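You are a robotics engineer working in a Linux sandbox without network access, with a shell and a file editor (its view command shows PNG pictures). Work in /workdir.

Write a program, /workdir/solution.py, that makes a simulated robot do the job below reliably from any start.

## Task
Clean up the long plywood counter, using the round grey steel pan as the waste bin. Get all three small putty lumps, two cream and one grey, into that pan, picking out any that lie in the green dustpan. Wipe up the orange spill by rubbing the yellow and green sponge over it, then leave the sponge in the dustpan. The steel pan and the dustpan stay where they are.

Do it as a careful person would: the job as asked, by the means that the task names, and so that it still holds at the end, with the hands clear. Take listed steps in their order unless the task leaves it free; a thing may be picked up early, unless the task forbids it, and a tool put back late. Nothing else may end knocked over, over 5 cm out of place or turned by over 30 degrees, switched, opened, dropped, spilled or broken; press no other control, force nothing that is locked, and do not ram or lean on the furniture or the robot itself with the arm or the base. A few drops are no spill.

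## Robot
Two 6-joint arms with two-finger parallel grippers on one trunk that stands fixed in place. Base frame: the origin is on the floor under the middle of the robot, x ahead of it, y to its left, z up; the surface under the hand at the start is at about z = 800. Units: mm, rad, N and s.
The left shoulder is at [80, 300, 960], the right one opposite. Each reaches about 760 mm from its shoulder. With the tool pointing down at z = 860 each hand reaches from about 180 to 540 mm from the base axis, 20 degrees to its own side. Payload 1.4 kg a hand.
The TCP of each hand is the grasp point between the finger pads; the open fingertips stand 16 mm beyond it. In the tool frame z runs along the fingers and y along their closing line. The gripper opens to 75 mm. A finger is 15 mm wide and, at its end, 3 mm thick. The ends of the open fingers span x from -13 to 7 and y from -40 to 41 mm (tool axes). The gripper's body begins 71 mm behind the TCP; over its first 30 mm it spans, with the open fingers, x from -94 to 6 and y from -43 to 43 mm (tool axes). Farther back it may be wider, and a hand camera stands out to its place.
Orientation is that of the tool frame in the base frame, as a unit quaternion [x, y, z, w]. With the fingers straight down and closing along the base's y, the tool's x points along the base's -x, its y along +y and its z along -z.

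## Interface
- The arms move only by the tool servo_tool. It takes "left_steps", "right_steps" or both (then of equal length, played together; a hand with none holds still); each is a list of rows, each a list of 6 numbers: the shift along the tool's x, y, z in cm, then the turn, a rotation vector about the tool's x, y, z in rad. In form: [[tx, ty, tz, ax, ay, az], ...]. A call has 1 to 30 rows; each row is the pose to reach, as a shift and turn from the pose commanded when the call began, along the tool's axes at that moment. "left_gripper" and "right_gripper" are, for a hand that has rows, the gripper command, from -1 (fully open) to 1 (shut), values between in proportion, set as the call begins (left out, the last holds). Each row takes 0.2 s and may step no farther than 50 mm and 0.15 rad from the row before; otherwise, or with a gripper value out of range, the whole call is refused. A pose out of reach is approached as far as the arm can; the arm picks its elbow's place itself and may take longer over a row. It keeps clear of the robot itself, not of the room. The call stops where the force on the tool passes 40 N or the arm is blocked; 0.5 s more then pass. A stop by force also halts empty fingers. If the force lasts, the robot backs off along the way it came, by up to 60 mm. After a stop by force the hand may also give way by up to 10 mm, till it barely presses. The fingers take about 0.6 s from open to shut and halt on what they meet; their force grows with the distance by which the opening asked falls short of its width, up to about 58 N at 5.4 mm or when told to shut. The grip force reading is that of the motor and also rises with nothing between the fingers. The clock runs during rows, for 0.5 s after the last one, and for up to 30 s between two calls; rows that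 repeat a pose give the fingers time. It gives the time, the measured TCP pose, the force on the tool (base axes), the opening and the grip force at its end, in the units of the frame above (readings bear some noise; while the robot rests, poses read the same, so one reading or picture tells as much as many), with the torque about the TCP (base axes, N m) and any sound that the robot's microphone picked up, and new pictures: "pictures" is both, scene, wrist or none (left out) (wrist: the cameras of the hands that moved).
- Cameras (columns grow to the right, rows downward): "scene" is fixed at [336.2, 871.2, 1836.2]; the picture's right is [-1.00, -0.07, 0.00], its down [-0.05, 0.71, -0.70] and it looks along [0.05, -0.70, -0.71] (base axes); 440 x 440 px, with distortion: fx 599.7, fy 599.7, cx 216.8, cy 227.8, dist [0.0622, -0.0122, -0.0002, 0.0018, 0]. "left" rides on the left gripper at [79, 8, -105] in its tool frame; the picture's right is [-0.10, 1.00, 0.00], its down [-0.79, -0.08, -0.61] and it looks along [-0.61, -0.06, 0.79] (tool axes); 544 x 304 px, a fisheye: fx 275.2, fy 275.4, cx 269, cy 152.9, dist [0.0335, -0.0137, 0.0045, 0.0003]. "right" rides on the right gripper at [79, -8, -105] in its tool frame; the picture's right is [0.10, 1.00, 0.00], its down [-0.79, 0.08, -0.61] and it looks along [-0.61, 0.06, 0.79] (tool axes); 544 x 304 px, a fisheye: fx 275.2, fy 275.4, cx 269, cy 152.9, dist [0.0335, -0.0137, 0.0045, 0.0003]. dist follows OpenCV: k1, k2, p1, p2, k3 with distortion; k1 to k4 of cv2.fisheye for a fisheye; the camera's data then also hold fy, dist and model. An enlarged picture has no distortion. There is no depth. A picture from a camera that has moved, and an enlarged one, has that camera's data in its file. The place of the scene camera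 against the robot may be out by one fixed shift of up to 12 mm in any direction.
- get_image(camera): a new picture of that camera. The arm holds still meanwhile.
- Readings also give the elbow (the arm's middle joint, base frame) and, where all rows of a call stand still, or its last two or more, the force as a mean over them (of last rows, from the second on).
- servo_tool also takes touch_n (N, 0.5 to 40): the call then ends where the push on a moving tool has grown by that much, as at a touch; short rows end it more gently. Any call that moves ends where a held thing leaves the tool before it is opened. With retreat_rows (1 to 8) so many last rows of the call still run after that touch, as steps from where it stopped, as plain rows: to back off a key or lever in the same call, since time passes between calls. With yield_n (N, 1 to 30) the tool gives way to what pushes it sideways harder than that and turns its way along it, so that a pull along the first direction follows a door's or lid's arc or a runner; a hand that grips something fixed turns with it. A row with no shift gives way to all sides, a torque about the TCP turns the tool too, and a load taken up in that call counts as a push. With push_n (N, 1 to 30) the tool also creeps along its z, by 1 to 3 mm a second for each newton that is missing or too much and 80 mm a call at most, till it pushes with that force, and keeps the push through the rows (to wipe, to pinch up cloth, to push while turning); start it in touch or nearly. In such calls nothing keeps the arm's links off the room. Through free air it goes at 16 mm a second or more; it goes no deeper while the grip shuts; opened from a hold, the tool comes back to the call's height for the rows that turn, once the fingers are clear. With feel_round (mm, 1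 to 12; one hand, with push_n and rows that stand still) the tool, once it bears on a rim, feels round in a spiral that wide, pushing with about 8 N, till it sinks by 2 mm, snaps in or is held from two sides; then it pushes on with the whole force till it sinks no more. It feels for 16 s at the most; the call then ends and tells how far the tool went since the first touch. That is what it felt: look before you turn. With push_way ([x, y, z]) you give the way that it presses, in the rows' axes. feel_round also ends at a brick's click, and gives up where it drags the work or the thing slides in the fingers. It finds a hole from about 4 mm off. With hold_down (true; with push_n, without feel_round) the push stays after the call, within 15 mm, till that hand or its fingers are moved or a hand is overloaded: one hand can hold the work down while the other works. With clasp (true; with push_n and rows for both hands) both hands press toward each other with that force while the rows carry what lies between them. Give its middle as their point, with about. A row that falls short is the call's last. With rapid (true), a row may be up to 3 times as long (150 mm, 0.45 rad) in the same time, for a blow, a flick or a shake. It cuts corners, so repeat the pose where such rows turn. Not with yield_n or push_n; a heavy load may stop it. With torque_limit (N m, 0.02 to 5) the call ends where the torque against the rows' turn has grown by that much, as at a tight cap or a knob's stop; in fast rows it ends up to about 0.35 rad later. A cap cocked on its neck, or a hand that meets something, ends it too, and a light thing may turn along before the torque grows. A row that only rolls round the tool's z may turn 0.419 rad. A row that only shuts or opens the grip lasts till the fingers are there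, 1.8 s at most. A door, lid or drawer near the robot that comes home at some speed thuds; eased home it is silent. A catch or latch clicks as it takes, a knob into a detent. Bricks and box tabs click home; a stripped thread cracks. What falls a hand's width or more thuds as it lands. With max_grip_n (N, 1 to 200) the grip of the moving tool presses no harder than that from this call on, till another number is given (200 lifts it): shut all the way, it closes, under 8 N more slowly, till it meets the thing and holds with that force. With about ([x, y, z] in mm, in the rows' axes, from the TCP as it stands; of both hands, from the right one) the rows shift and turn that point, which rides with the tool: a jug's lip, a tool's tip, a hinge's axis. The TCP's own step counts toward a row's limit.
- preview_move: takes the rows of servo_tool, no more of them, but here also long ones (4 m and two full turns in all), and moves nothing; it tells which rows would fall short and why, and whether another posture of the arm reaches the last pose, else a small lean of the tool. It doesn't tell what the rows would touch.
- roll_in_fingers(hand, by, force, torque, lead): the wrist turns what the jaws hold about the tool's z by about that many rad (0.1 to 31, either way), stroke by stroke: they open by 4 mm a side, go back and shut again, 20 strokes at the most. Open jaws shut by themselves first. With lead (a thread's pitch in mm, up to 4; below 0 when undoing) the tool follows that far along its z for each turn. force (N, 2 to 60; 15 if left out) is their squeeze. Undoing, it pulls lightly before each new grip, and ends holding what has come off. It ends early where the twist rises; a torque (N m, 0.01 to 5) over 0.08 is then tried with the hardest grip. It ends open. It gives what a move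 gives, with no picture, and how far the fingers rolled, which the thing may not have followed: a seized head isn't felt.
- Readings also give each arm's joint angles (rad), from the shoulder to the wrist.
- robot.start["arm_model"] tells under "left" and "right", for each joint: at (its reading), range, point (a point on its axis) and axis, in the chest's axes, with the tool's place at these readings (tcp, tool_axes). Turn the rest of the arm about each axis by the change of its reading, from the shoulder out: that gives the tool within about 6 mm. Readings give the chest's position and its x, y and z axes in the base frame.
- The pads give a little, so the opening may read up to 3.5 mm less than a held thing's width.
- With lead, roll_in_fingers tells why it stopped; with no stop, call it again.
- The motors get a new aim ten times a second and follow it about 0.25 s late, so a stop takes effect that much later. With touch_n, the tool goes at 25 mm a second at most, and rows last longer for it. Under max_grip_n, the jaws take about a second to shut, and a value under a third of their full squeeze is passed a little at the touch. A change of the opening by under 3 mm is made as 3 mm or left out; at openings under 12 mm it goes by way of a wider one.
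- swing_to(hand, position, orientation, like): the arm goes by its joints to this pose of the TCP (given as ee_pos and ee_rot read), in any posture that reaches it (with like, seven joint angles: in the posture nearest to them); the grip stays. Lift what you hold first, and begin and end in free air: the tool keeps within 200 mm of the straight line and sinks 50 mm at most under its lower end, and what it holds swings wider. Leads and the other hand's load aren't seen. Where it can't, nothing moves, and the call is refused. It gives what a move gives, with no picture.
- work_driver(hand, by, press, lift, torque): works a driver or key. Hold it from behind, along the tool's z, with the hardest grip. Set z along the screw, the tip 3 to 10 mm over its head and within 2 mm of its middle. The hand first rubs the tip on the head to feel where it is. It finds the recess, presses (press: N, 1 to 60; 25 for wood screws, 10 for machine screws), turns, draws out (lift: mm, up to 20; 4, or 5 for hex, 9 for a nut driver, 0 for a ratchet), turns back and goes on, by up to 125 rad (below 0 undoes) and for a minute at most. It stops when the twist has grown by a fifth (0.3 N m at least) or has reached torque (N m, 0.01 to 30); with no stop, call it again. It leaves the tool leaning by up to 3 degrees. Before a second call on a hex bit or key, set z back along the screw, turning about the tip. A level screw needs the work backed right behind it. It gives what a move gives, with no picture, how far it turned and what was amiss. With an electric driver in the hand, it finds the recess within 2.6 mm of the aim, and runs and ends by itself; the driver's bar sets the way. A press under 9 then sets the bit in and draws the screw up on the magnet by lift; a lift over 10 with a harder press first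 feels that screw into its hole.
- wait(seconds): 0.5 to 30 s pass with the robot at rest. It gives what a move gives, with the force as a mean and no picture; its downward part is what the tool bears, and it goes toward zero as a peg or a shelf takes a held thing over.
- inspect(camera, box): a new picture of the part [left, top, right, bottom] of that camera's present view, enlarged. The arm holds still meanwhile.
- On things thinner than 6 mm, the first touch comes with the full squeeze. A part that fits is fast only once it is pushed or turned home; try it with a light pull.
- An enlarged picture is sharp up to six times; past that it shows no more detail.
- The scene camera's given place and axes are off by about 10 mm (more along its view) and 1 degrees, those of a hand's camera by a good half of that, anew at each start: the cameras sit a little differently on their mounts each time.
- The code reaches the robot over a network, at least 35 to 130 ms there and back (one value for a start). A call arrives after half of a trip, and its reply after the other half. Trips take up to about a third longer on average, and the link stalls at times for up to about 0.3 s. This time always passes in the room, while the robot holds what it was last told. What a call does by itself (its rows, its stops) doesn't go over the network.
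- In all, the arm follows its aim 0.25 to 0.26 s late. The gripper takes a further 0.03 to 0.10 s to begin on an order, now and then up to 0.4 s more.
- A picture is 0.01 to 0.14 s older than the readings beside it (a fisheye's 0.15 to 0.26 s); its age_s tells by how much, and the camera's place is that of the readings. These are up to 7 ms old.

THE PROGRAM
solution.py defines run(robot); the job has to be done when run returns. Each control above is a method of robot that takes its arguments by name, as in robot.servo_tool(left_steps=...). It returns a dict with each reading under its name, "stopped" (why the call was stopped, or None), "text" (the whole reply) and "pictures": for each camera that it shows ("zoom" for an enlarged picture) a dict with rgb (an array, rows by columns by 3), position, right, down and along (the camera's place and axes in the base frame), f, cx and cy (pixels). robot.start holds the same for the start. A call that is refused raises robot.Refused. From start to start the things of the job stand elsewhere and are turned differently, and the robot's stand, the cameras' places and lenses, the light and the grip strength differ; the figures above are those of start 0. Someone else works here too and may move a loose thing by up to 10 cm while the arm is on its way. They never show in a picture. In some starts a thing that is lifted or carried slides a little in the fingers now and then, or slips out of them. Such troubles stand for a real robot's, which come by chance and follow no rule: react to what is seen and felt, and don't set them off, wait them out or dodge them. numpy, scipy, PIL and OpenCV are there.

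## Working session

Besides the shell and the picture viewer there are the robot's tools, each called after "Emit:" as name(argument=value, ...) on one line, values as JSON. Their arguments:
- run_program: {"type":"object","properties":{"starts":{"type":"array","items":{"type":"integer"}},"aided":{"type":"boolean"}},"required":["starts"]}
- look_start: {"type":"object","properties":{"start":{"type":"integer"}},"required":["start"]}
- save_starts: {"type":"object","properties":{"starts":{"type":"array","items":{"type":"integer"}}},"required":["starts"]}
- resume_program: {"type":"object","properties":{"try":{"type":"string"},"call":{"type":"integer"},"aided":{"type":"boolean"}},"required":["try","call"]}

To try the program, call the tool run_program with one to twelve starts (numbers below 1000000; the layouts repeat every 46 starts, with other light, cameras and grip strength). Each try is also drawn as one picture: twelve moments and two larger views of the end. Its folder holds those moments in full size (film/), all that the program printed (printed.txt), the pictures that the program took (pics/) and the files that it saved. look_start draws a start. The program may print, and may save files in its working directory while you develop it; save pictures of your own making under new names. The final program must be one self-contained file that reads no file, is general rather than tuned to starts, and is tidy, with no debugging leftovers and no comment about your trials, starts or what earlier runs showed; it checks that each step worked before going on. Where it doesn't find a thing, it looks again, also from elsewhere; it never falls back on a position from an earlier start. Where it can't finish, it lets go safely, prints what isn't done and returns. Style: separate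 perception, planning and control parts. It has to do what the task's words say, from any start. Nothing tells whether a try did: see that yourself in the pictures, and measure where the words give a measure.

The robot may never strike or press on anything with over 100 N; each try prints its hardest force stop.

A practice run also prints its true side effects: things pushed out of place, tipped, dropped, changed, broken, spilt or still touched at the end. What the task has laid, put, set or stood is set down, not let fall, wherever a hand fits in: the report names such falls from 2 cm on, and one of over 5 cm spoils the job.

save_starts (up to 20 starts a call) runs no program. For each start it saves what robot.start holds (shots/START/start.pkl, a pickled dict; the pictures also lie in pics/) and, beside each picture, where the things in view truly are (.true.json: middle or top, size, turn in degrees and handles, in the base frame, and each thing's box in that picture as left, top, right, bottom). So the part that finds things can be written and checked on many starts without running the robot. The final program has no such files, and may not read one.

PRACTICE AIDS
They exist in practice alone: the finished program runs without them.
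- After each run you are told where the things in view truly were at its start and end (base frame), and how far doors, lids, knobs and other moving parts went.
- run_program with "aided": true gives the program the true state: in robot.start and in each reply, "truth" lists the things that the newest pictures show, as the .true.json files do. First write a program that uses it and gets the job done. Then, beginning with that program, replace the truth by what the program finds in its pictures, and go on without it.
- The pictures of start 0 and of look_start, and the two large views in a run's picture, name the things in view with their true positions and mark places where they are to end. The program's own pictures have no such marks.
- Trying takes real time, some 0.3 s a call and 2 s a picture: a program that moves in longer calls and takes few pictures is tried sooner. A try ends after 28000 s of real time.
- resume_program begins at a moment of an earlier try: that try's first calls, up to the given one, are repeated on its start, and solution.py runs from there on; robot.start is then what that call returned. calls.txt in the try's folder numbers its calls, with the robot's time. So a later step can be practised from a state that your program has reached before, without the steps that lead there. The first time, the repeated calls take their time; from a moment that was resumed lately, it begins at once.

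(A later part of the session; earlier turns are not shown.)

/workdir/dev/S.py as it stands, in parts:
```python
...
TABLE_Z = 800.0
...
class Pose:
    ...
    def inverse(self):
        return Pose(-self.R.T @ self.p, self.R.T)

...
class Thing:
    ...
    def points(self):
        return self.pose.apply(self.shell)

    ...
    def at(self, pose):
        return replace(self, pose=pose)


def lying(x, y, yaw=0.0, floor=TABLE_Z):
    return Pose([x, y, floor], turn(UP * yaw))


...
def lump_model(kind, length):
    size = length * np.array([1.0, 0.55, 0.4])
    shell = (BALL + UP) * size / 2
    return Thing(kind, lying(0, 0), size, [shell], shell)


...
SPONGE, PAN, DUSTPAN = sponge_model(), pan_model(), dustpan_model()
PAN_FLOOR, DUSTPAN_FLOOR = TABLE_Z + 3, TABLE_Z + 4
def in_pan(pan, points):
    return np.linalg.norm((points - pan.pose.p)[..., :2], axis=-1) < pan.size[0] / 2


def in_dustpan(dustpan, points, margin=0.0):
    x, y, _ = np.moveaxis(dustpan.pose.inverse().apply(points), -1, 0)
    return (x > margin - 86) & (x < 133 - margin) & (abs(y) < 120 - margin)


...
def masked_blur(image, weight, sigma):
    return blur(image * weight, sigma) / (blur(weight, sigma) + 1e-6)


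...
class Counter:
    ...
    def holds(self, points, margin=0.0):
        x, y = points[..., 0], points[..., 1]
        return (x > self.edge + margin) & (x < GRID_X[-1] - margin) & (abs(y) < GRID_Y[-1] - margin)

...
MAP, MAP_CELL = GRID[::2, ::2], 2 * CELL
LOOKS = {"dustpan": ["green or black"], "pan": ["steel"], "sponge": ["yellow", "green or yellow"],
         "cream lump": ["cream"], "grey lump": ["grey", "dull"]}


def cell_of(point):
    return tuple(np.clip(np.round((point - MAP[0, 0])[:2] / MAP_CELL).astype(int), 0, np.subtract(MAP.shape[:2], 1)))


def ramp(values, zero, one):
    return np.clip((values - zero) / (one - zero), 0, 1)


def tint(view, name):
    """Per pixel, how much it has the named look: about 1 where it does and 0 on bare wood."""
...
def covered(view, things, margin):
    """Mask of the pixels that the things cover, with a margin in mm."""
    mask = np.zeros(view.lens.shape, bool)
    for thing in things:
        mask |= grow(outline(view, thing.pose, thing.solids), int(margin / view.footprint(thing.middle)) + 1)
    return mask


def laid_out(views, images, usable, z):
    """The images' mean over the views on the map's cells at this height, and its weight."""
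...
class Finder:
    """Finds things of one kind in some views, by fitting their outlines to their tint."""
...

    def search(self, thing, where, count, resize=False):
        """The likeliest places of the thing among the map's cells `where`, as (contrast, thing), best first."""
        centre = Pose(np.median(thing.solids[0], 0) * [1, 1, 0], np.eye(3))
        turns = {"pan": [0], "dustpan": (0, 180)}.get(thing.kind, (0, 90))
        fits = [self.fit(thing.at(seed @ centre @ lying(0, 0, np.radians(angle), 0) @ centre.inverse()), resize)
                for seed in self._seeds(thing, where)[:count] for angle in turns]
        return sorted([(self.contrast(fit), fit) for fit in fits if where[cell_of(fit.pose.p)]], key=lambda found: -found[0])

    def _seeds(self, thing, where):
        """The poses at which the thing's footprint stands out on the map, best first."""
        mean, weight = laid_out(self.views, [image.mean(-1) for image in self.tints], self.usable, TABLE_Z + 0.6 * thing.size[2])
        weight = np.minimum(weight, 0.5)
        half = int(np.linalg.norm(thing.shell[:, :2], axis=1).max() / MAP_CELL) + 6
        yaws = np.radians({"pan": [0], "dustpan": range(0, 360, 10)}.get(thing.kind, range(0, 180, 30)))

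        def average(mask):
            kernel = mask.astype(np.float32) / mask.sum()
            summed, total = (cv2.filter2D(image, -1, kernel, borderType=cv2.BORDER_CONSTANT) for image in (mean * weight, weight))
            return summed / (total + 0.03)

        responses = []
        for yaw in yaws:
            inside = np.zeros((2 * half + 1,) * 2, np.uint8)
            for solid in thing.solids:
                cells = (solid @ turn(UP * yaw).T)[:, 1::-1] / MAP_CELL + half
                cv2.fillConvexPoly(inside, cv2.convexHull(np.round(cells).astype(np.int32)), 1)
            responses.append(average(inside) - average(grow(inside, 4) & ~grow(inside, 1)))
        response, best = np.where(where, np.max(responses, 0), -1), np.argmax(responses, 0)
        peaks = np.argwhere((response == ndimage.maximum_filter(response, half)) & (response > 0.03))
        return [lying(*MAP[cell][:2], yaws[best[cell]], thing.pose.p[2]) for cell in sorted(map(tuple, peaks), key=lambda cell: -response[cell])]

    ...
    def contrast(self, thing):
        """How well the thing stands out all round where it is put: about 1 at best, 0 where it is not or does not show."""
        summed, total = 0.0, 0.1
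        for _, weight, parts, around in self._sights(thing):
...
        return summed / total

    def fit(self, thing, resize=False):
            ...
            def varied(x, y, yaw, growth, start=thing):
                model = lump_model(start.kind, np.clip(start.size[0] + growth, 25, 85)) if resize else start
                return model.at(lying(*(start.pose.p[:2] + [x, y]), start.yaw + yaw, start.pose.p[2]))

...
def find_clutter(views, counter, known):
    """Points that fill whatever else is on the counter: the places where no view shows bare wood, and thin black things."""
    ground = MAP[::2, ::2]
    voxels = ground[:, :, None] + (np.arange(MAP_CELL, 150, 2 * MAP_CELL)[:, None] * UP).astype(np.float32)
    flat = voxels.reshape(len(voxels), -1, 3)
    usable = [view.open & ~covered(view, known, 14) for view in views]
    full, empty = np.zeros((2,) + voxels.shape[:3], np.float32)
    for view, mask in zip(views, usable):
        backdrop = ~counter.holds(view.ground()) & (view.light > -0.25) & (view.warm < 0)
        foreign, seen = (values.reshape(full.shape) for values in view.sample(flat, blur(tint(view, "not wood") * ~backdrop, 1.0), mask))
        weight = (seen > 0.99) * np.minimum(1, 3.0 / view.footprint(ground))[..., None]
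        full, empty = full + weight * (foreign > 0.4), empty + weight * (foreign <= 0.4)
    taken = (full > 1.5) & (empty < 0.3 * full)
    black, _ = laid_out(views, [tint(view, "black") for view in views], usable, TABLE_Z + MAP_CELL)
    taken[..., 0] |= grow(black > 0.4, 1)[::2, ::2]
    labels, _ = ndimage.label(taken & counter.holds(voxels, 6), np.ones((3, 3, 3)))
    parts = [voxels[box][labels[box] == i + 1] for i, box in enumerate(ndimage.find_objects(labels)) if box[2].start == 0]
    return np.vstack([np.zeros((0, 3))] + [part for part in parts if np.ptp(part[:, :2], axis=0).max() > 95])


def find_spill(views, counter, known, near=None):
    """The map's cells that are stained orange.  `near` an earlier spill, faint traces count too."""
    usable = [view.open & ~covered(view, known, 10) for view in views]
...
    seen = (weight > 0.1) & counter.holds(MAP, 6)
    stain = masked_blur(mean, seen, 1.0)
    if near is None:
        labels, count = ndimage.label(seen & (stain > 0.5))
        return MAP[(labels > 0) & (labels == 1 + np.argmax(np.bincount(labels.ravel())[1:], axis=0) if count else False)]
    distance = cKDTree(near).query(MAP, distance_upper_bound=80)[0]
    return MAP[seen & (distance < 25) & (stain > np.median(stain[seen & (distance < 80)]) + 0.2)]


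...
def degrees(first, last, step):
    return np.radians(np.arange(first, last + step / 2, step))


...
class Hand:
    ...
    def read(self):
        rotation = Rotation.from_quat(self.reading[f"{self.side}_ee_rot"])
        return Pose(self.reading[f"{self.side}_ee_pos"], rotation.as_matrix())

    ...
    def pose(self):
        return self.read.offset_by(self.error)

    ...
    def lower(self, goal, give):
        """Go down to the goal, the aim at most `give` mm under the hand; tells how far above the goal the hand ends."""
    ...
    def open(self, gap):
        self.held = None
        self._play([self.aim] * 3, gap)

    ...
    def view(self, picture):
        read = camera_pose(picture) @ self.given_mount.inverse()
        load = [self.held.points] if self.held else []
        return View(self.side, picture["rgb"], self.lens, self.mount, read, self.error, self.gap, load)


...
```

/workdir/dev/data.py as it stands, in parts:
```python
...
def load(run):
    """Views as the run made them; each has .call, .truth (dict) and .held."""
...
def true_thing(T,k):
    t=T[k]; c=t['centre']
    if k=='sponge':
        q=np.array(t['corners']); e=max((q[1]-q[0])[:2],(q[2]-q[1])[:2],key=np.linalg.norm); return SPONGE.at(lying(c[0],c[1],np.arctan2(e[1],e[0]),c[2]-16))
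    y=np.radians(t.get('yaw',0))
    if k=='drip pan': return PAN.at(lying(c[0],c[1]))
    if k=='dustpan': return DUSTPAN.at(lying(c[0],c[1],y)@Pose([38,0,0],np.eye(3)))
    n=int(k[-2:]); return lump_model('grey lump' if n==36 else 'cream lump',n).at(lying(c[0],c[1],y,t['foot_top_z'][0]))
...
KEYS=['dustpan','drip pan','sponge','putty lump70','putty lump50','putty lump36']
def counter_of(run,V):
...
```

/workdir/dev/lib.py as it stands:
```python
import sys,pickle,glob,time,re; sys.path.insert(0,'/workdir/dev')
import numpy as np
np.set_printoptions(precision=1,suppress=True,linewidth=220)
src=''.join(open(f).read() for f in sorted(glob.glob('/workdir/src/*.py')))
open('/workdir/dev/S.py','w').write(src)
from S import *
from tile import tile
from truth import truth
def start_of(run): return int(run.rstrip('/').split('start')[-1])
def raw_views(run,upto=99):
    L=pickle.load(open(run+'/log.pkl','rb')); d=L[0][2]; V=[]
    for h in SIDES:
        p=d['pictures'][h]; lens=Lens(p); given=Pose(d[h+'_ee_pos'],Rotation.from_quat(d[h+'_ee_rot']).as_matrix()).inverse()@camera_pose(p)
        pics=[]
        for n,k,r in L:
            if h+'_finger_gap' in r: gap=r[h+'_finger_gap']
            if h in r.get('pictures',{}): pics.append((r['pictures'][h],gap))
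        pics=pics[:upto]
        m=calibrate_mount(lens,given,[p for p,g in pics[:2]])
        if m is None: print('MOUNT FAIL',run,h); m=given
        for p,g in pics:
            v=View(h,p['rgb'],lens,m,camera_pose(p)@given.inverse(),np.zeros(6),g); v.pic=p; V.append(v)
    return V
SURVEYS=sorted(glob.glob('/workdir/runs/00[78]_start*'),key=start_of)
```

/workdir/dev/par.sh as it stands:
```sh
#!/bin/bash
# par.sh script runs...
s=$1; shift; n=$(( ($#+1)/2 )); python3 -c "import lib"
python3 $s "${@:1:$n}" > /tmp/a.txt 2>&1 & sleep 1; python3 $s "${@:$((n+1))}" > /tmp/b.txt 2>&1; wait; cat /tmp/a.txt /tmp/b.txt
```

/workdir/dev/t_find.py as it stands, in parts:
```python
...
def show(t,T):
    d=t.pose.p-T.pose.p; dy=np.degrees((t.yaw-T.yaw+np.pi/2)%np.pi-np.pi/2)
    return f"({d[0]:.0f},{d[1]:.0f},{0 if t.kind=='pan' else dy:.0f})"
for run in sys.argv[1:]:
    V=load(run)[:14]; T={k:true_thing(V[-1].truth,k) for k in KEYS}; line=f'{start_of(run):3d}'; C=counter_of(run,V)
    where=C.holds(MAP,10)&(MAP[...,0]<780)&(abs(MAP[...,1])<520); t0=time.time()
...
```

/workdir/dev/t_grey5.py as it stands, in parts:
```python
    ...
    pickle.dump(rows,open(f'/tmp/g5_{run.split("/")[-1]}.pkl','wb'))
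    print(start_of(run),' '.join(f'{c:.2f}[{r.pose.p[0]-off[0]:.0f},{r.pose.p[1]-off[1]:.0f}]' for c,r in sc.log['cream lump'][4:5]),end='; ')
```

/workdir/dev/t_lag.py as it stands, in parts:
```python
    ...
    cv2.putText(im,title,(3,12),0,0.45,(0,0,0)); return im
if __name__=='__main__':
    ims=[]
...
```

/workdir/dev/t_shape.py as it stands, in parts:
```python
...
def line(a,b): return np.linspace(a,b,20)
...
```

```bash
cd /workdir; python3 - <<'E'
p='src/c_scene.py'; s=open(p).read()
a=s.index('    def search(self'); b=s.index('    def _seeds(')
s=s[:a]+'''    def search(self, thing, where, count, resize=False):
        """The likeliest places of the thing among the map's cells `where`, as (contrast, thing), best first."""
        centre = Pose(np.median(thing.solids[0], 0) * [1, 1, 0], np.eye(3))
        turns = np.radians({"pan": [0], "dustpan": (0, 180)}.get(thing.kind, (0, 90)))
        fits = [self.fit(thing.at(seed @ centre @ lying(0, 0, angle, 0) @ centre.inverse()), resize)
                for seed in self._seeds(thing, where)[:count] for angle in turns]
        found = []
        for contrast, fit in sorted([(self.contrast(fit), fit) for fit in fits], key=lambda entry: -entry[0]):
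            if where[cell_of(fit.pose.p)] and all(apart(fit, other) > 0.8 * other.size[0] for _, other in found):
                found.append((contrast, fit))
        return found

'''+s[b:]
s=s.replace('''def ramp(''','''def apart(a, b):
    return np.linalg.norm((a.pose.p - b.pose.p)[:2])


def distance_to(points, enough):
    """For each cell of the map, how far the nearest of the points is from it, seen from above."""
    return cKDTree(points[:, :2]).query(MAP[..., :2], distance_upper_bound=enough)[0]


def ramp(''')
s=s.replace("np.clip(start.size[0] + growth, 25, 85)","np.clip(start.size[0] + growth, 40, 80)")
s=s.replace('''            on = max(part.mean() for part in parts if len(part) > 10)
            summed, total = summed + weight * (on - np.percentile(around.mean(1), 70)), total + weight
''','''            on = max(part.mean() for part in parts if len(part) > 10)
            summed, total = summed + weight * (on - np.percentile(around.mean(1), 65)), total + weight
''')
s=s[:s.index('def find_spill')]+'''def find_spill(views, counter, known, earlier):
    """The map's cells that are stained orange: the largest patch or, where a spill was seen earlier, any trace of that."""
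    usable = [view.open & ~covered(view, known, 10) for view in views]
    mean, weight = laid_out(views, [tint(view, "orange") for view in views], usable, TABLE_Z)
    seen = (weight > 0.1) & counter.holds(MAP, 6)
    stain = masked_blur(mean, seen, 1.0)
    if len(earlier):
        distance = distance_to(earlier, 70)
        stained = seen & (distance < 20) & (stain > np.percentile(stain[seen & (distance < 70)], 40) + TRACE)
    else:
        labels, _ = ndimage.label(seen & (stain > 0.5))
        stained = labels == 1 + np.bincount(labels.ravel(), minlength=2)[1:].argmax()
    return MAP[stained] if stained.sum() >= 5 else NOTHING


class Scene:
    """What is known of the things on the counter.  `lumps` are those not in the pan yet, `binned` those put there."""

    LUMPS = {"cream lump": (2, 58.0), "grey lump": (1, 36.0)}
    LIKELY = {"dustpan": 0.45, "pan": 0.45, "sponge": 0.2, "cream lump": 0.25, "grey lump": 0.12}
    SURE = 0.55

    def __init__(self, counter):
        self.counter = counter
        self.area = self.free = counter.holds(MAP, 10) & (MAP[..., 0] < 810) & (abs(MAP[..., 1]) < 500)
        self.pan = self.dustpan = self.sponge = None
        self.lumps, self.binned, self.missed = [], [], []
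        self.spill = self.first_spill = self.clutter = NOTHING

    @property
    def things(self):
        return [thing for thing in [self.pan, self.dustpan, self.sponge] + self.lumps + self.binned if thing]

    def lumps_out(self, kind):
        return self.LUMPS[kind][0] - sum(lump.kind == kind for lump in self.binned)

    def unseen(self):
        """The names of the things of the job whose place is not known."""
        known = {"pan": self.pan, "dustpan": self.dustpan, "sponge": self.sponge, "spill": len(self.first_spill)}
        known.update({kind: sum(lump.kind == kind for lump in self.lumps) >= self.lumps_out(kind) for kind in self.LUMPS})
        return [name for name, thing in known.items() if not thing]

    def misses_at(self, thing):
        return sum(apart(thing, other) < 20 for other in self.missed)

    def take(self, thing):
        self.lumps = [lump for lump in self.lumps if lump is not thing]
        if thing is self.sponge:
            self.sponge = None

    def update(self, views):
        """Find everything afresh."""
        self.dustpan = self._find(views, DUSTPAN, [])
        self.pan = self._find(views, PAN, [self.dustpan])
        self.sponge = self._find(views, SPONGE, [])
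        known = [thing for thing in (self.dustpan, self.pan, self.sponge) if thing]
        self.spill = find_spill(views, self.counter, known, self.first_spill)
        if len(self.first_spill) == 0:
            self.first_spill = self.spill
        self.clutter = find_clutter(views, self.counter, known)
        walls = np.vstack([self.clutter] + [thing.points for thing in known])
        self.free = self.area & (distance_to(walls[walls[:, 2] < TABLE_Z + 60], 20) > 12)
        self.lumps = []
        if self.pan:
            self.free &= ~in_pan(self.pan, MAP)
            for kind in self.LUMPS:
                self._find_lumps(views, kind)

    def find_again(self, thing, view):
        """The thing as this view shows it, where it was or else nearby; None if it does not show."""
        finder = self._finder([view], thing, [self.pan, self.sponge] + self.lumps)
        seen, likely = finder.fit(thing), self.LIKELY[thing.kind]
        if finder.contrast(seen) < likely:
            near = (self.free if thing.kind in self.LUMPS else self.area) & (distance_to(thing.pose.p[None], 130) < 130)
            seen = next((found for contrast, found in finder.search(thing, near, 2) if contrast > max(likely, 0.4)), None)
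        return seen and self._on_floor(seen)

    def _finder(self, views, thing, others):
        return Finder(thing.kind, views, self.counter, [other for other in others if other and other is not thing])

    def _on_floor(self, thing):
        inside = thing.kind not in ("pan", "dustpan") and self.dustpan and in_dustpan(self.dustpan, thing.pose.p)
        return thing.at(lying(*thing.pose.p[:2], thing.yaw, DUSTPAN_FLOOR if inside else TABLE_Z))

    def _find(self, views, model, others):
        found = self._finder(views, model, others).search(model, self.area, 3)
        return next((self._on_floor(thing) for contrast, thing in found if contrast > self.LIKELY[model.kind]), None)

    def _find_lumps(self, views, kind):
        """As many lumps as are still out, and any other that shows plainly; places where a try missed rank lower."""
        count, length = self.LUMPS[kind]
        model = lump_model(kind, length)
        found = self._finder(views, model, [self.pan, self.sponge] + self.lumps).search(model, self.free, 8, count > 1)
        ranked = sorted([(contrast * 0.7 ** self.misses_at(lump), lump) for contrast, lump in found], key=lambda entry: -entry[0])
        for rank, (contrast, lump) in enumerate(ranked[:count]):
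            if contrast > (self.LIKELY[kind] if rank < self.lumps_out(kind) else self.SURE):
                self.lumps.append(self._on_floor(lump))
'''
s=s.replace('''         "cream lump": ["cream"], "grey lump": ["grey", "dull"]}
''','''         "cream lump": ["cream"], "grey lump": ["grey", "dull"]}
TRACE = 0.25
NOTHING = np.zeros((0, 3))
''').replace("np.vstack([np.zeros((0, 3))] + [part","np.vstack([NOTHING] + [part").replace('''    return np.vstack([NOTHING] + [part for part in parts if np.ptp''','''    return np.vstack([NOTHING] + [part for part in parts if np.ptp''')
open(p,'w').write(s)
E
cd dev; cat > t_scene.py <<'E'
from data import *
import S
LOG={}; s0=Finder.search
def s1(s,t,*a):
    r=s0(s,t,*a); LOG[t.kind]=r; return r
Finder.search=s1
def show(t,T):
    d=t.pose.p-T.pose.p; dy=np.degrees((t.yaw-T.yaw+np.pi/2)%np.pi-np.pi/2)
    return f"({d[0]:.0f},{d[1]:.0f},{0 if t.kind=='pan' else dy:.0f})"
def report(sc,V,kinds):
    T={k:true_thing(V[-1].truth,k) for k in KEYS}; off=T['dustpan'].pose.p-[500,-270,800]; line=''
    for kind,R in LOG.items():
        if kind[0] not in kinds: continue
        line+=f' |{kind[0]}'; n=0
        for c,r in R:
            t=min([t for t in T.values() if t.kind==kind],key=lambda t:np.linalg.norm(t.pose.p-r.pose.p))
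            ok=np.linalg.norm(t.pose.p-r.pose.p)<25
            n+=not ok
            if ok or n==1: line+=f' {c:.2f}'+(show(r,t) if ok else f'[{r.pose.p[0]-off[0]:.0f},{r.pose.p[1]-off[1]:.0f}]'*int(c>.25 and kind[0] in 'cg'))
    return line.replace('0.','.')+f' {len(sc.spill)}'
if __name__=='__main__':
  for run in sys.argv[1:]:
    V=load(run); sc=Scene(counter_of(run,V)); sc.update(V[:14]); line=report(sc,V[:14],'cg'); u=sc.unseen()
    i=next(i for i,v in enumerate(V) if v.held and v.held[0]=='sponge')-2
    sc.binned=sc.lumps; sc.update(V[i-12:i]); print(f'{start_of(run):3d}',line,u,'||',report(sc,V[i-12:i],'pcg'),len(sc.lumps),flush=True)
E
./par.sh t_scene.py $(cat /tmp/R)
```

```text
  0  |c .96(1,-2,3) .84(-2,-2,-0) .13 |g .56(-2,2,18) .25[390,128] 333 [] ||  |p .84(-2,-1,0) .23 |c .11 |g .22 399 0
 12  |c .97(0,-2,-1) .93(-2,-2,2) .13 |g .79(-3,-1,11) .21 328 [] ||  |p .85(-2,-1,0) .22 |c .13 |g .19 396 0
  3  |c .97(2,-8,4) .67(-3,-2,5) .15 |g .37(-1,1,-1) .20 308 [] ||  |p .78(-2,-1,0) .21 |c .14 |g .17 399 0
 28  |c .97(1,-4,1) .92(-2,-4,-5) .19 |g .73(0,0,9) .28[392,121] 326 [] ||  |p .80(0,-2,0) .22 |c .18 |g .24 397 0
 34  |c .97(-1,-2,2) .78(-6,-4,-2) .14 |g .65(-7,-4,7) .30[388,125] 309 [] ||  |p .87(-6,0,0) -.02 |c .14 |g .28[389,129] 402 0
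 32  |c .98(0,-2,-0) .71(-4,-3,0) .15 |g .88(-4,-2,8) .24 328 [] ||  |p .83(-4,-1,0) .27 |c .18 |g .22 398 0
  1  |c .98(0,0,3) .93(-3,-2,4) .16 |g .29(-4,-2,4) .27[398,-230] 325 [] ||  |p .84(-4,0,0) .23 |c .17 |g .25 403 0
 15  |c .86(-4,-3,-2) .78(0,-9,3) .13 |g .40(-4,4,11) .20 312 [] ||  |p .80(-2,-3,0) .19 |c .14 |g .12 418 0
 19  |c .96(0,-2,1) .46(-5,-4,11) .16 |g .80(-5,-5,6) .36[392,122] 304 [] ||  |p .82(-2,-1,0) .02 |c .18 |g .23 396 0
  2  |c .97(0,-2,3) .85(-2,-3,1) .17 |g .31(0,-1,-0) .19 335 [] ||  |p .87(-2,-2,0) .21 |c .17 |g .27[392,128] 402 0
 22  |c .97(2,-1,2) .81(-5,-3,-5) .16 |g .57(-3,-3,21) .24 323 [] ||  |p .78(-2,1,0) .23 |c .29[685,12] |g .20 399 0
 39  |c .97(1,-1,1) .81(-5,-3,-3) .12 |g .54(-4,-2,8) .25[388,128] 331 [] ||  |p .82(-3,-0,0) .23 |c .17 |g .24 402 0
  7  |c .90(-1,-3,4) .86(-4,-4,-1) .14 |g .52(-2,-1,11) .30[605,-357] 321 [] ||  |p .76(-3,-0,0) .19 |c .14 |g .28[392,-345] 405 0
  9  |c .90(-7,0,2) .83(-4,-2,-3) .16 |g .24(0,4,39) .14 317 [] ||  |p .92 .82(-6,1,0) |c .16 |g .23 395 0
```

```bash
cd /workdir && ls -la . src dev && wc -l src/*.py && cat dev/build.sh && cat src/a_geometry.py
```

```text
.:
total 88
drwxr-xr-x 10 agent agent  4096 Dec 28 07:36 .
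drwxr-xr-x 22 root  root   4096 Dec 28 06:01 ..
drwxr-xr-x  2 agent agent  4096 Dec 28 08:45 __pycache__
drwxr-xr-x  2 agent agent  4096 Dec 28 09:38 dev
drwxr-xr-x  2 agent agent  4096 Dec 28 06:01 pics
drwxr-xr-x 43 agent agent  4096 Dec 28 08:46 runs
drwxr-xr-x 62 agent agent  4096 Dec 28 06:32 shots
-rw-r--r--  1 agent agent 49027 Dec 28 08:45 solution.py
drwxr-xr-x  2 agent agent  4096 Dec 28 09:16 src
drwxr-xr-x  3 agent agent  4096 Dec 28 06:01 start0
drwxr-xr-x  2 agent agent  4096 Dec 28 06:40 view

dev:
total 1133076
drwxr-xr-x  2 agent agent     4096 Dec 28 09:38 .
drwxr-xr-x 10 agent agent     4096 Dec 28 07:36 ..
-rw-r--r--  1 agent agent    60928 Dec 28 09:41 S.py
-rw-r--r--  1 agent agent 82736453 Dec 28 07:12 ba0.pkl
-rw-r--r--  1 agent agent 82736453 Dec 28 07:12 ba1.pkl
-rw-r--r--  1 agent agent 82736453 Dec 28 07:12 ba12.pkl
-rw-r--r--  1 agent agent 82736453 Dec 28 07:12 ba13.pkl
-rw-r--r--  1 agent agent 82736453 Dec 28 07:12 ba14.pkl
-rw-r--r--  1 agent agent 82736453 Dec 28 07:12 ba15.pkl
-rw-r--r--  1 agent agent 82736453 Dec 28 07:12 ba18.pkl
-rw-r--r--  1 agent agent 82736453 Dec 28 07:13 ba20.pkl
-rw-r--r--  1 agent agent 82736453 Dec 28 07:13 ba28.pkl
-rw-r--r--  1 agent agent 82736453 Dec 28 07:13 ba29.pkl
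-rw-r--r--  1 agent agent 82736453 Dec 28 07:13 ba34.pkl
-rw-r--r--  1 agent agent 82736453 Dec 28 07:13 ba43.pkl
-rw-r--r--  1 agent agent 82736453 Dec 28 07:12 ba5.pkl
-rw-r--r--  1 agent agent 82736453 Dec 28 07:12 ba7.pkl
-rw-r--r--  1 agent agent     2542 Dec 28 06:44 base.py
-rw-r--r--  1 agent agent     1474 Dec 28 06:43 boxpose.py
-rwxr-xr-x  1 agent agent      252 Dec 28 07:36 build.sh
-rw-r--r--  1 agent agent     1900 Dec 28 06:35 cam.py
-rw-r--r--  1 agent agent      583 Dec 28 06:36 chroma.py
-rw-r--r--  1 agent agent     2699 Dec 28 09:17 data.py
-rw-r--r--  1 agent agent     1421 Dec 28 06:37 e1.py
-rw-r--r--  1 agent agent      910 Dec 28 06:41 e2.py
-rw-r--r--  1 agent agent      889 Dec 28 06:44 e3.py
-rw-r--r--  1 agent agent     2576 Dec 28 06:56 e4.py
-rw-r--r--  1 agent agent     2928 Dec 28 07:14 e5.py
-rw-r--r--  1 agent agent      876 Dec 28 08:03 e6.py
-rw-r--r--  1 agent agent     1177 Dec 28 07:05 lib.py
-rw-r--r--  1 agent agent     1161 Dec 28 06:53 locate.py
-rw-r--r--  1 agent agent     2298 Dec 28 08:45 logtail.py
-rw-r--r--  1 agent agent  1647592 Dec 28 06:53 map.pkl
-rw-r--r--  1 agent agent      137 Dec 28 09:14 mkcache.py
-rw-r--r--  1 agent agent      497 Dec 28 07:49 moves.py
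-rw-r--r--  1 agent agent      885 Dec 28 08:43 odd.py
-rwxr-xr-x  1 agent agent      222 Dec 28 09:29 par.sh
-rw-r--r--  1 agent agent      450 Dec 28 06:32 sheet.py
-rw-r--r--  1 agent agent      355 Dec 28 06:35 sheetw.py
-rw-r--r--  1 agent agent      837 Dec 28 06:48 shift.py
-rw-r--r--  1 agent agent      657 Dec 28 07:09 startviews.py
-rw-r--r--  1 agent agent      667 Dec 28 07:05 t_ba.py
-rw-r--r--  1 agent agent      967 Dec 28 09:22 t_clut.py
-rw-r--r--  1 agent agent     1052 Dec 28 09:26 t_clut2.py
-rw-r--r--  1 agent agent     1571 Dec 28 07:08 t_col.py
-rw-r--r--  1 agent agent     1237 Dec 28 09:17 t_find.py
-rw-r--r--  1 agent agent     1657 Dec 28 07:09 t_grey.py
-rw-r--r--  1 agent agent      464 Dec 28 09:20 t_grey2.py
-rw-r--r--  1 agent agent     1044 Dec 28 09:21 t_grey3.py
-rw-r--r--  1 agent agent     1255 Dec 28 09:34 t_grey4.py
-rw-r--r--  1 agent agent     1215 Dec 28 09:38 t_grey5.py
-rw-r--r--  1 agent agent     1765 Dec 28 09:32 t_hover.py
-rw-r--r--  1 agent agent     1430 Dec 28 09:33 t_hover2.py
-rw-r--r--  1 agent agent     1512 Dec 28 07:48 t_lag.py
-rw-r--r--  1 agent agent      613 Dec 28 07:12 t_loc.py
-rw-r--r--  1 agent agent     1507 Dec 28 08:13 t_plan.py
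-rw-r--r--  1 agent agent     1103 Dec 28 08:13 t_plan2.py
-rw-r--r--  1 agent agent     1303 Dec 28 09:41 t_scene.py
-rw-r--r--  1 agent agent     1156 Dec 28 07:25 t_shape.py
-rw-r--r--  1 agent agent      760 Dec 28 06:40 tile.py
-rw-r--r--  1 agent agent     1932 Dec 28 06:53 tips.py
-rw-r--r--  1 agent agent     6092 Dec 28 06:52 tmap.py
-rw-r--r--  1 agent agent     1843 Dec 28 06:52 tmap2.py
-rw-r--r--  1 agent agent      895 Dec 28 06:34 truth.py
-rw-r--r--  1 agent agent     1837 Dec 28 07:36 truthscene.py
-rw-r--r--  1 agent agent     1108 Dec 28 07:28 tscene.py

src:
total 80
drwxr-xr-x  2 agent agent  4096 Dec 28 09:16 .
drwxr-xr-x 10 agent agent  4096 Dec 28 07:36 ..
-rw-r--r--  1 agent agent  8943 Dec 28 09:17 a_geometry.py
-rw-r--r--  1 agent agent 12518 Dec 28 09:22 b_vision.py
-rw-r--r--  1 agent agent 15563 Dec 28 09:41 c_scene.py
-rw-r--r--  1 agent agent 11295 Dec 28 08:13 d_plan.py
-rw-r--r--  1 agent agent  4963 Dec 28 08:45 e_control.py
-rw-r--r--  1 agent agent  7646 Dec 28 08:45 f_job.py
  242 src/a_geometry.py
  257 src/b_vision.py
  286 src/c_scene.py
  229 src/d_plan.py
  118 src/e_control.py
  187 src/f_job.py
 1319 total
#!/bin/bash
cd /workdir
case $1 in
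 truth) cat src/*.py dev/truthscene.py dev/logtail.py > solution.py;;
 log) cat src/*.py dev/logtail.py > solution.py;;
 final) cat src/*.py > solution.py;;
esac
python3 -m py_compile solution.py && wc -l solution.py
"""Clean up a counter: putty lumps into the steel pan, wipe the spill, sponge into the dustpan.

Parts: geometry, perception, planning, control, job.  Units are mm, rad, N and s.
"""
from dataclasses import dataclass, field, replace
from functools import lru_cache
from itertools import combinations, product

import cv2
import numpy as np
from scipy import ndimage
from scipy.optimize import least_squares
from scipy.spatial import cKDTree
from scipy.spatial.transform import Rotation

# =====================================================================================
# Geometry: poses, the arm and the hand
# =====================================================================================

TABLE_Z = 800.0
UP = np.array([0.0, 0.0, 1.0])
SIDES = {"left": 1.0, "right": -1.0}
MAX_GAP = 75.0

ARM_BASE = np.array([60.0, 300.0, 960.0])
SHOULDER_OUT, UPPER_ARM, FOREARM, WRIST_LINK, ELBOW_CRANK = 20.0, 264.0, 252.3, 74.0, 0.2405
WRIST_TO_TCP = np.array([44.0, 0.0, 166.3])
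JOINT_LOW = np.array([-1.9, -0.6, 0.3, -1.47, -1.4, -1.98])
JOINT_HIGH = np.array([1.9, 1.9, 2.7, 1.47, 1.4, 1.98])


def turn(rotvec):
    return Rotation.from_rotvec(rotvec).as_matrix()


def rotvec_of(matrix):
    return Rotation.from_matrix(matrix).as_rotvec()


def heading(angle):
    return np.array([np.cos(angle), np.sin(angle), 0.0])


def attitude(yaw=0.0, pitch=0.0, lean=0.0):
    """Fingers down, then leaned along their closing line, pitched forward about it, and yawed."""
    return Rotation.from_euler("xyz", [lean, -pitch, yaw]).as_matrix() @ np.diag([-1.0, 1.0, -1.0])


@dataclass
class Pose:
    p: np.ndarray
    R: np.ndarray

    def __post_init__(self):
        self.p = np.asarray(self.p, float)

    def __matmul__(self, other):
        return Pose(self.p + self.R @ other.p, self.R @ other.R)

    def inverse(self):
        return Pose(-self.R.T @ self.p, self.R.T)

    def apply(self, points):
        return points @ self.R.T + self.p

    def shifted(self, shift):
        return Pose(self.p + shift, self.R)

    def offset_by(self, error):
        """This pose with a shift (error[:3]) and a turn about its origin (error[3:]), in base axes."""
        return Pose(self.p + error[:3], turn(error[3:]) @ self.R)

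    def error_to(self, other):
        return np.r_[other.p - self.p, rotvec_of(other.R @ self.R.T)]


def descend(cost, start, steps, halvings=3):
    """Pattern search: the (cost, values) of a local minimum near the start."""
    values, steps = np.array(start, float), np.array(steps, float)
    least = cost(values)
    for _ in range(halvings + 1):
        for _ in range(12):
            before = values
            for move in np.vstack([np.diag(steps), -np.diag(steps)])[np.r_[steps, steps] > 0]:
                trial = cost(values + move)
                if trial < least:
                    least, values = trial, values + move
            if values is before:
                break
        steps /= 2
    return least, values


def arm_base(side):
    return ARM_BASE * [1.0, SIDES[side], 1.0]


def joints_for(side, pose):
    """Joint angles (swivel, shoulder, elbow, wrist pitch, wrist yaw, roll); beyond reach the arm points at the pose."""
    wrist = pose.p - pose.R @ WRIST_TO_TCP - arm_base(side)
    swivel = np.arctan2(wrist[1], wrist[0])
    out, across, z = heading(swivel), heading(swivel + np.pi / 2), pose.R[:, 2]
    link = np.arctan2(z @ out, z[2]) % (2 * np.pi)
    r = wrist @ out - SHOULDER_OUT - WRIST_LINK * np.sin(link)
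    h = wrist[2] - WRIST_LINK * np.cos(link)
    bend = np.arccos(np.clip((r * r + h * h - UPPER_ARM ** 2 - FOREARM ** 2) / (2 * UPPER_ARM * FOREARM), -1, 0.99))
    shoulder = np.arctan2(r, h) - np.arctan2(FOREARM * np.sin(bend), UPPER_ARM + FOREARM * np.cos(bend))
    elbow = bend + ELBOW_CRANK
    x0 = np.cos(link) * out - np.sin(link) * UP
    roll = np.arctan2(-x0 @ pose.R[:, 1], x0 @ pose.R[:, 0])
    return np.array([swivel, shoulder, elbow, link - shoulder - elbow, np.arcsin(z @ across), roll])


def pose_for(side, joints):
    swivel, shoulder, elbow, pitch, yaw, roll = joints
    out, across = heading(swivel), heading(swivel + np.pi / 2)

    def ray(angle):
        return np.sin(angle) * out + np.cos(angle) * UP

    link = shoulder + elbow + pitch
    wrist = (arm_base(side) + SHOULDER_OUT * out + UPPER_ARM * ray(shoulder)
             + FOREARM * ray(shoulder + elbow - ELBOW_CRANK) + WRIST_LINK * ray(link))
    z = np.cos(yaw) * ray(link) + np.sin(yaw) * across
    x = turn(z * roll) @ ray(link + np.pi / 2)
    R = np.column_stack([x, np.cross(z, x), z])
    return Pose(wrist + R @ WRIST_TO_TCP, R)


def within_reach(side, pose):
    return pose_for(side, np.clip(joints_for(side, pose), JOINT_LOW, JOINT_HIGH))


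def box_corners(xs, ys, zs):
    return np.array(list(product(xs, ys, zs)), float)


def fill_solid(corners, spacing=12.0):
    """Points along every chord of a convex solid: they cover its edges and faces."""
    chords = [np.linspace(a, b, int(np.linalg.norm(b - a) / spacing) + 2) for a, b in combinations(corners, 2)]
    points = np.vstack([corners] + chords)
    return points[np.unique(np.round(points / spacing * 1.5), axis=0, return_index=True)[1]]


def ring(radius, z, count=48):
    return np.array([radius * heading(angle) + z * UP for angle in np.arange(count) * 2 * np.pi / count])


@lru_cache(maxsize=None)
def finger_solids(gap):
    """The two blades and their carriages, as points in tool axes; outlines are (x, z, thickness)."""
    blade = [(7, 16, 3), (-6, 16, 3), (7, -62, 26), (-64, -62, 26)]
    carriage = [(-94, -55, 26), (-52, -44, 20), (8, -62, 26), (8, -85, 26), (-94, -85, 26)]
    return [fill_solid(np.array([(x, sign * (gap / 2 + out), z) for x, z, thick in outline for out in (0, thick)]), spacing)
            for outline, spacing in ((blade, 8.0), (carriage, 16.0)) for sign in (-1, 1)]


HAND_FRAME = fill_solid(box_corners((-96, 11), (-52, 52), (-105, -70)), 16.0)
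HAND_CAMERA = fill_solid(np.vstack([box_corners((66, 91), (-20, 20), (-125, -98)), box_corners([0], [0], (-140, -110))]), 16.0)
HAND_WRIST = np.vstack([ring(65, z, 16) for z in (-130, -160, -190, -220)]) - [44, 0, 0]
HAND_BULK = np.vstack([HAND_FRAME, HAND_CAMERA, HAND_WRIST])


def hand_points(gap):
    return np.vstack(finger_solids(round(gap)) + [HAND_BULK])


# The things' own frames lie in the middle of their undersides, x along their length.

@dataclass
class Thing:
    kind: str
    pose: Pose
    size: np.ndarray
    solids: list
    shell: np.ndarray
    cap: list = field(default_factory=list)

    @property
    def points(self):
        return self.pose.apply(self.shell)

    @property
    def middle(self):
        return self.pose.apply(self.size * UP / 2)

    @property
    def yaw(self):
        return np.arctan2(self.pose.R[1, 0], self.pose.R[0, 0])

    def at(self, pose):
        return replace(self, pose=pose)


def lying(x, y, yaw=0.0, floor=TABLE_Z):
    return Pose([x, y, floor], turn(UP * yaw))


BALL = np.vstack([ring(np.cos(a), np.sin(a), 16) for a in np.linspace(-1.4, 1.4, 7)])


def lump_model(kind, length):
    size = length * np.array([1.0, 0.55, 0.4])
    shell = (BALL + UP) * size / 2
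    return Thing(kind, lying(0, 0), size, [shell], shell)


def sponge_model():
    block = fill_solid(np.array([(a * x, b * y, z) for x, y in ((45, 25), (40, 30))
                                 for a, b, z in product((-1, 1), (-1, 1), (0, 32))], float))
    scourer = np.vstack([block * [1, 1, 0] + UP * z for z in (24, 32)])
    return Thing("sponge", lying(0, 0), np.array([90.0, 60.0, 32.0]), [block], block, [scourer])


def pan_model():
    wall = np.vstack([ring(61 + 8 * z / 51, z, 72) for z in np.linspace(0, 51, 8)])
    return Thing("pan", lying(0, 0), np.array([138.0, 138.0, 51.0]), [np.vstack([ring(61, 0), ring(69, 51)])], wall,
                 [ring(69, 51)])


def dustpan_model():
    """Its origin is on its floor where things lie safely; the lip is toward +x and the handle toward -x."""
    side = np.array([(-86, 116, 0), (-86, 116, 58), (-13, 118, 53), (133, 122, 0)], float)
    sides = [side, side * [1, -1, 1]]
    back = np.vstack([box_corners([-86], (-116, 116), (0, 58)), box_corners([-72], (-116, 116), [58])])
    handle = box_corners((-210, -80), (-12, 12), (40, 62))
    shell = np.vstack([fill_solid(part, 7.0) for part in sides + [back, handle]])
    return Thing("dustpan", lying(0, 0), np.array([219.0, 240.0, 58.0]),
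                 [fill_solid(np.vstack(sides), 40.0), fill_solid(handle, 30.0)], shell)


SPONGE, PAN, DUSTPAN = sponge_model(), pan_model(), dustpan_model()
PAN_FLOOR, DUSTPAN_FLOOR = TABLE_Z + 3, TABLE_Z + 4


def in_pan(pan, points):
    return np.linalg.norm((points - pan.pose.p)[..., :2], axis=-1) < pan.size[0] / 2


def in_dustpan(dustpan, points, margin=0.0):
    x, y, _ = np.moveaxis(dustpan.pose.inverse().apply(points), -1, 0)
    return (x > margin - 86) & (x < 133 - margin) & (abs(y) < 120 - margin)
```

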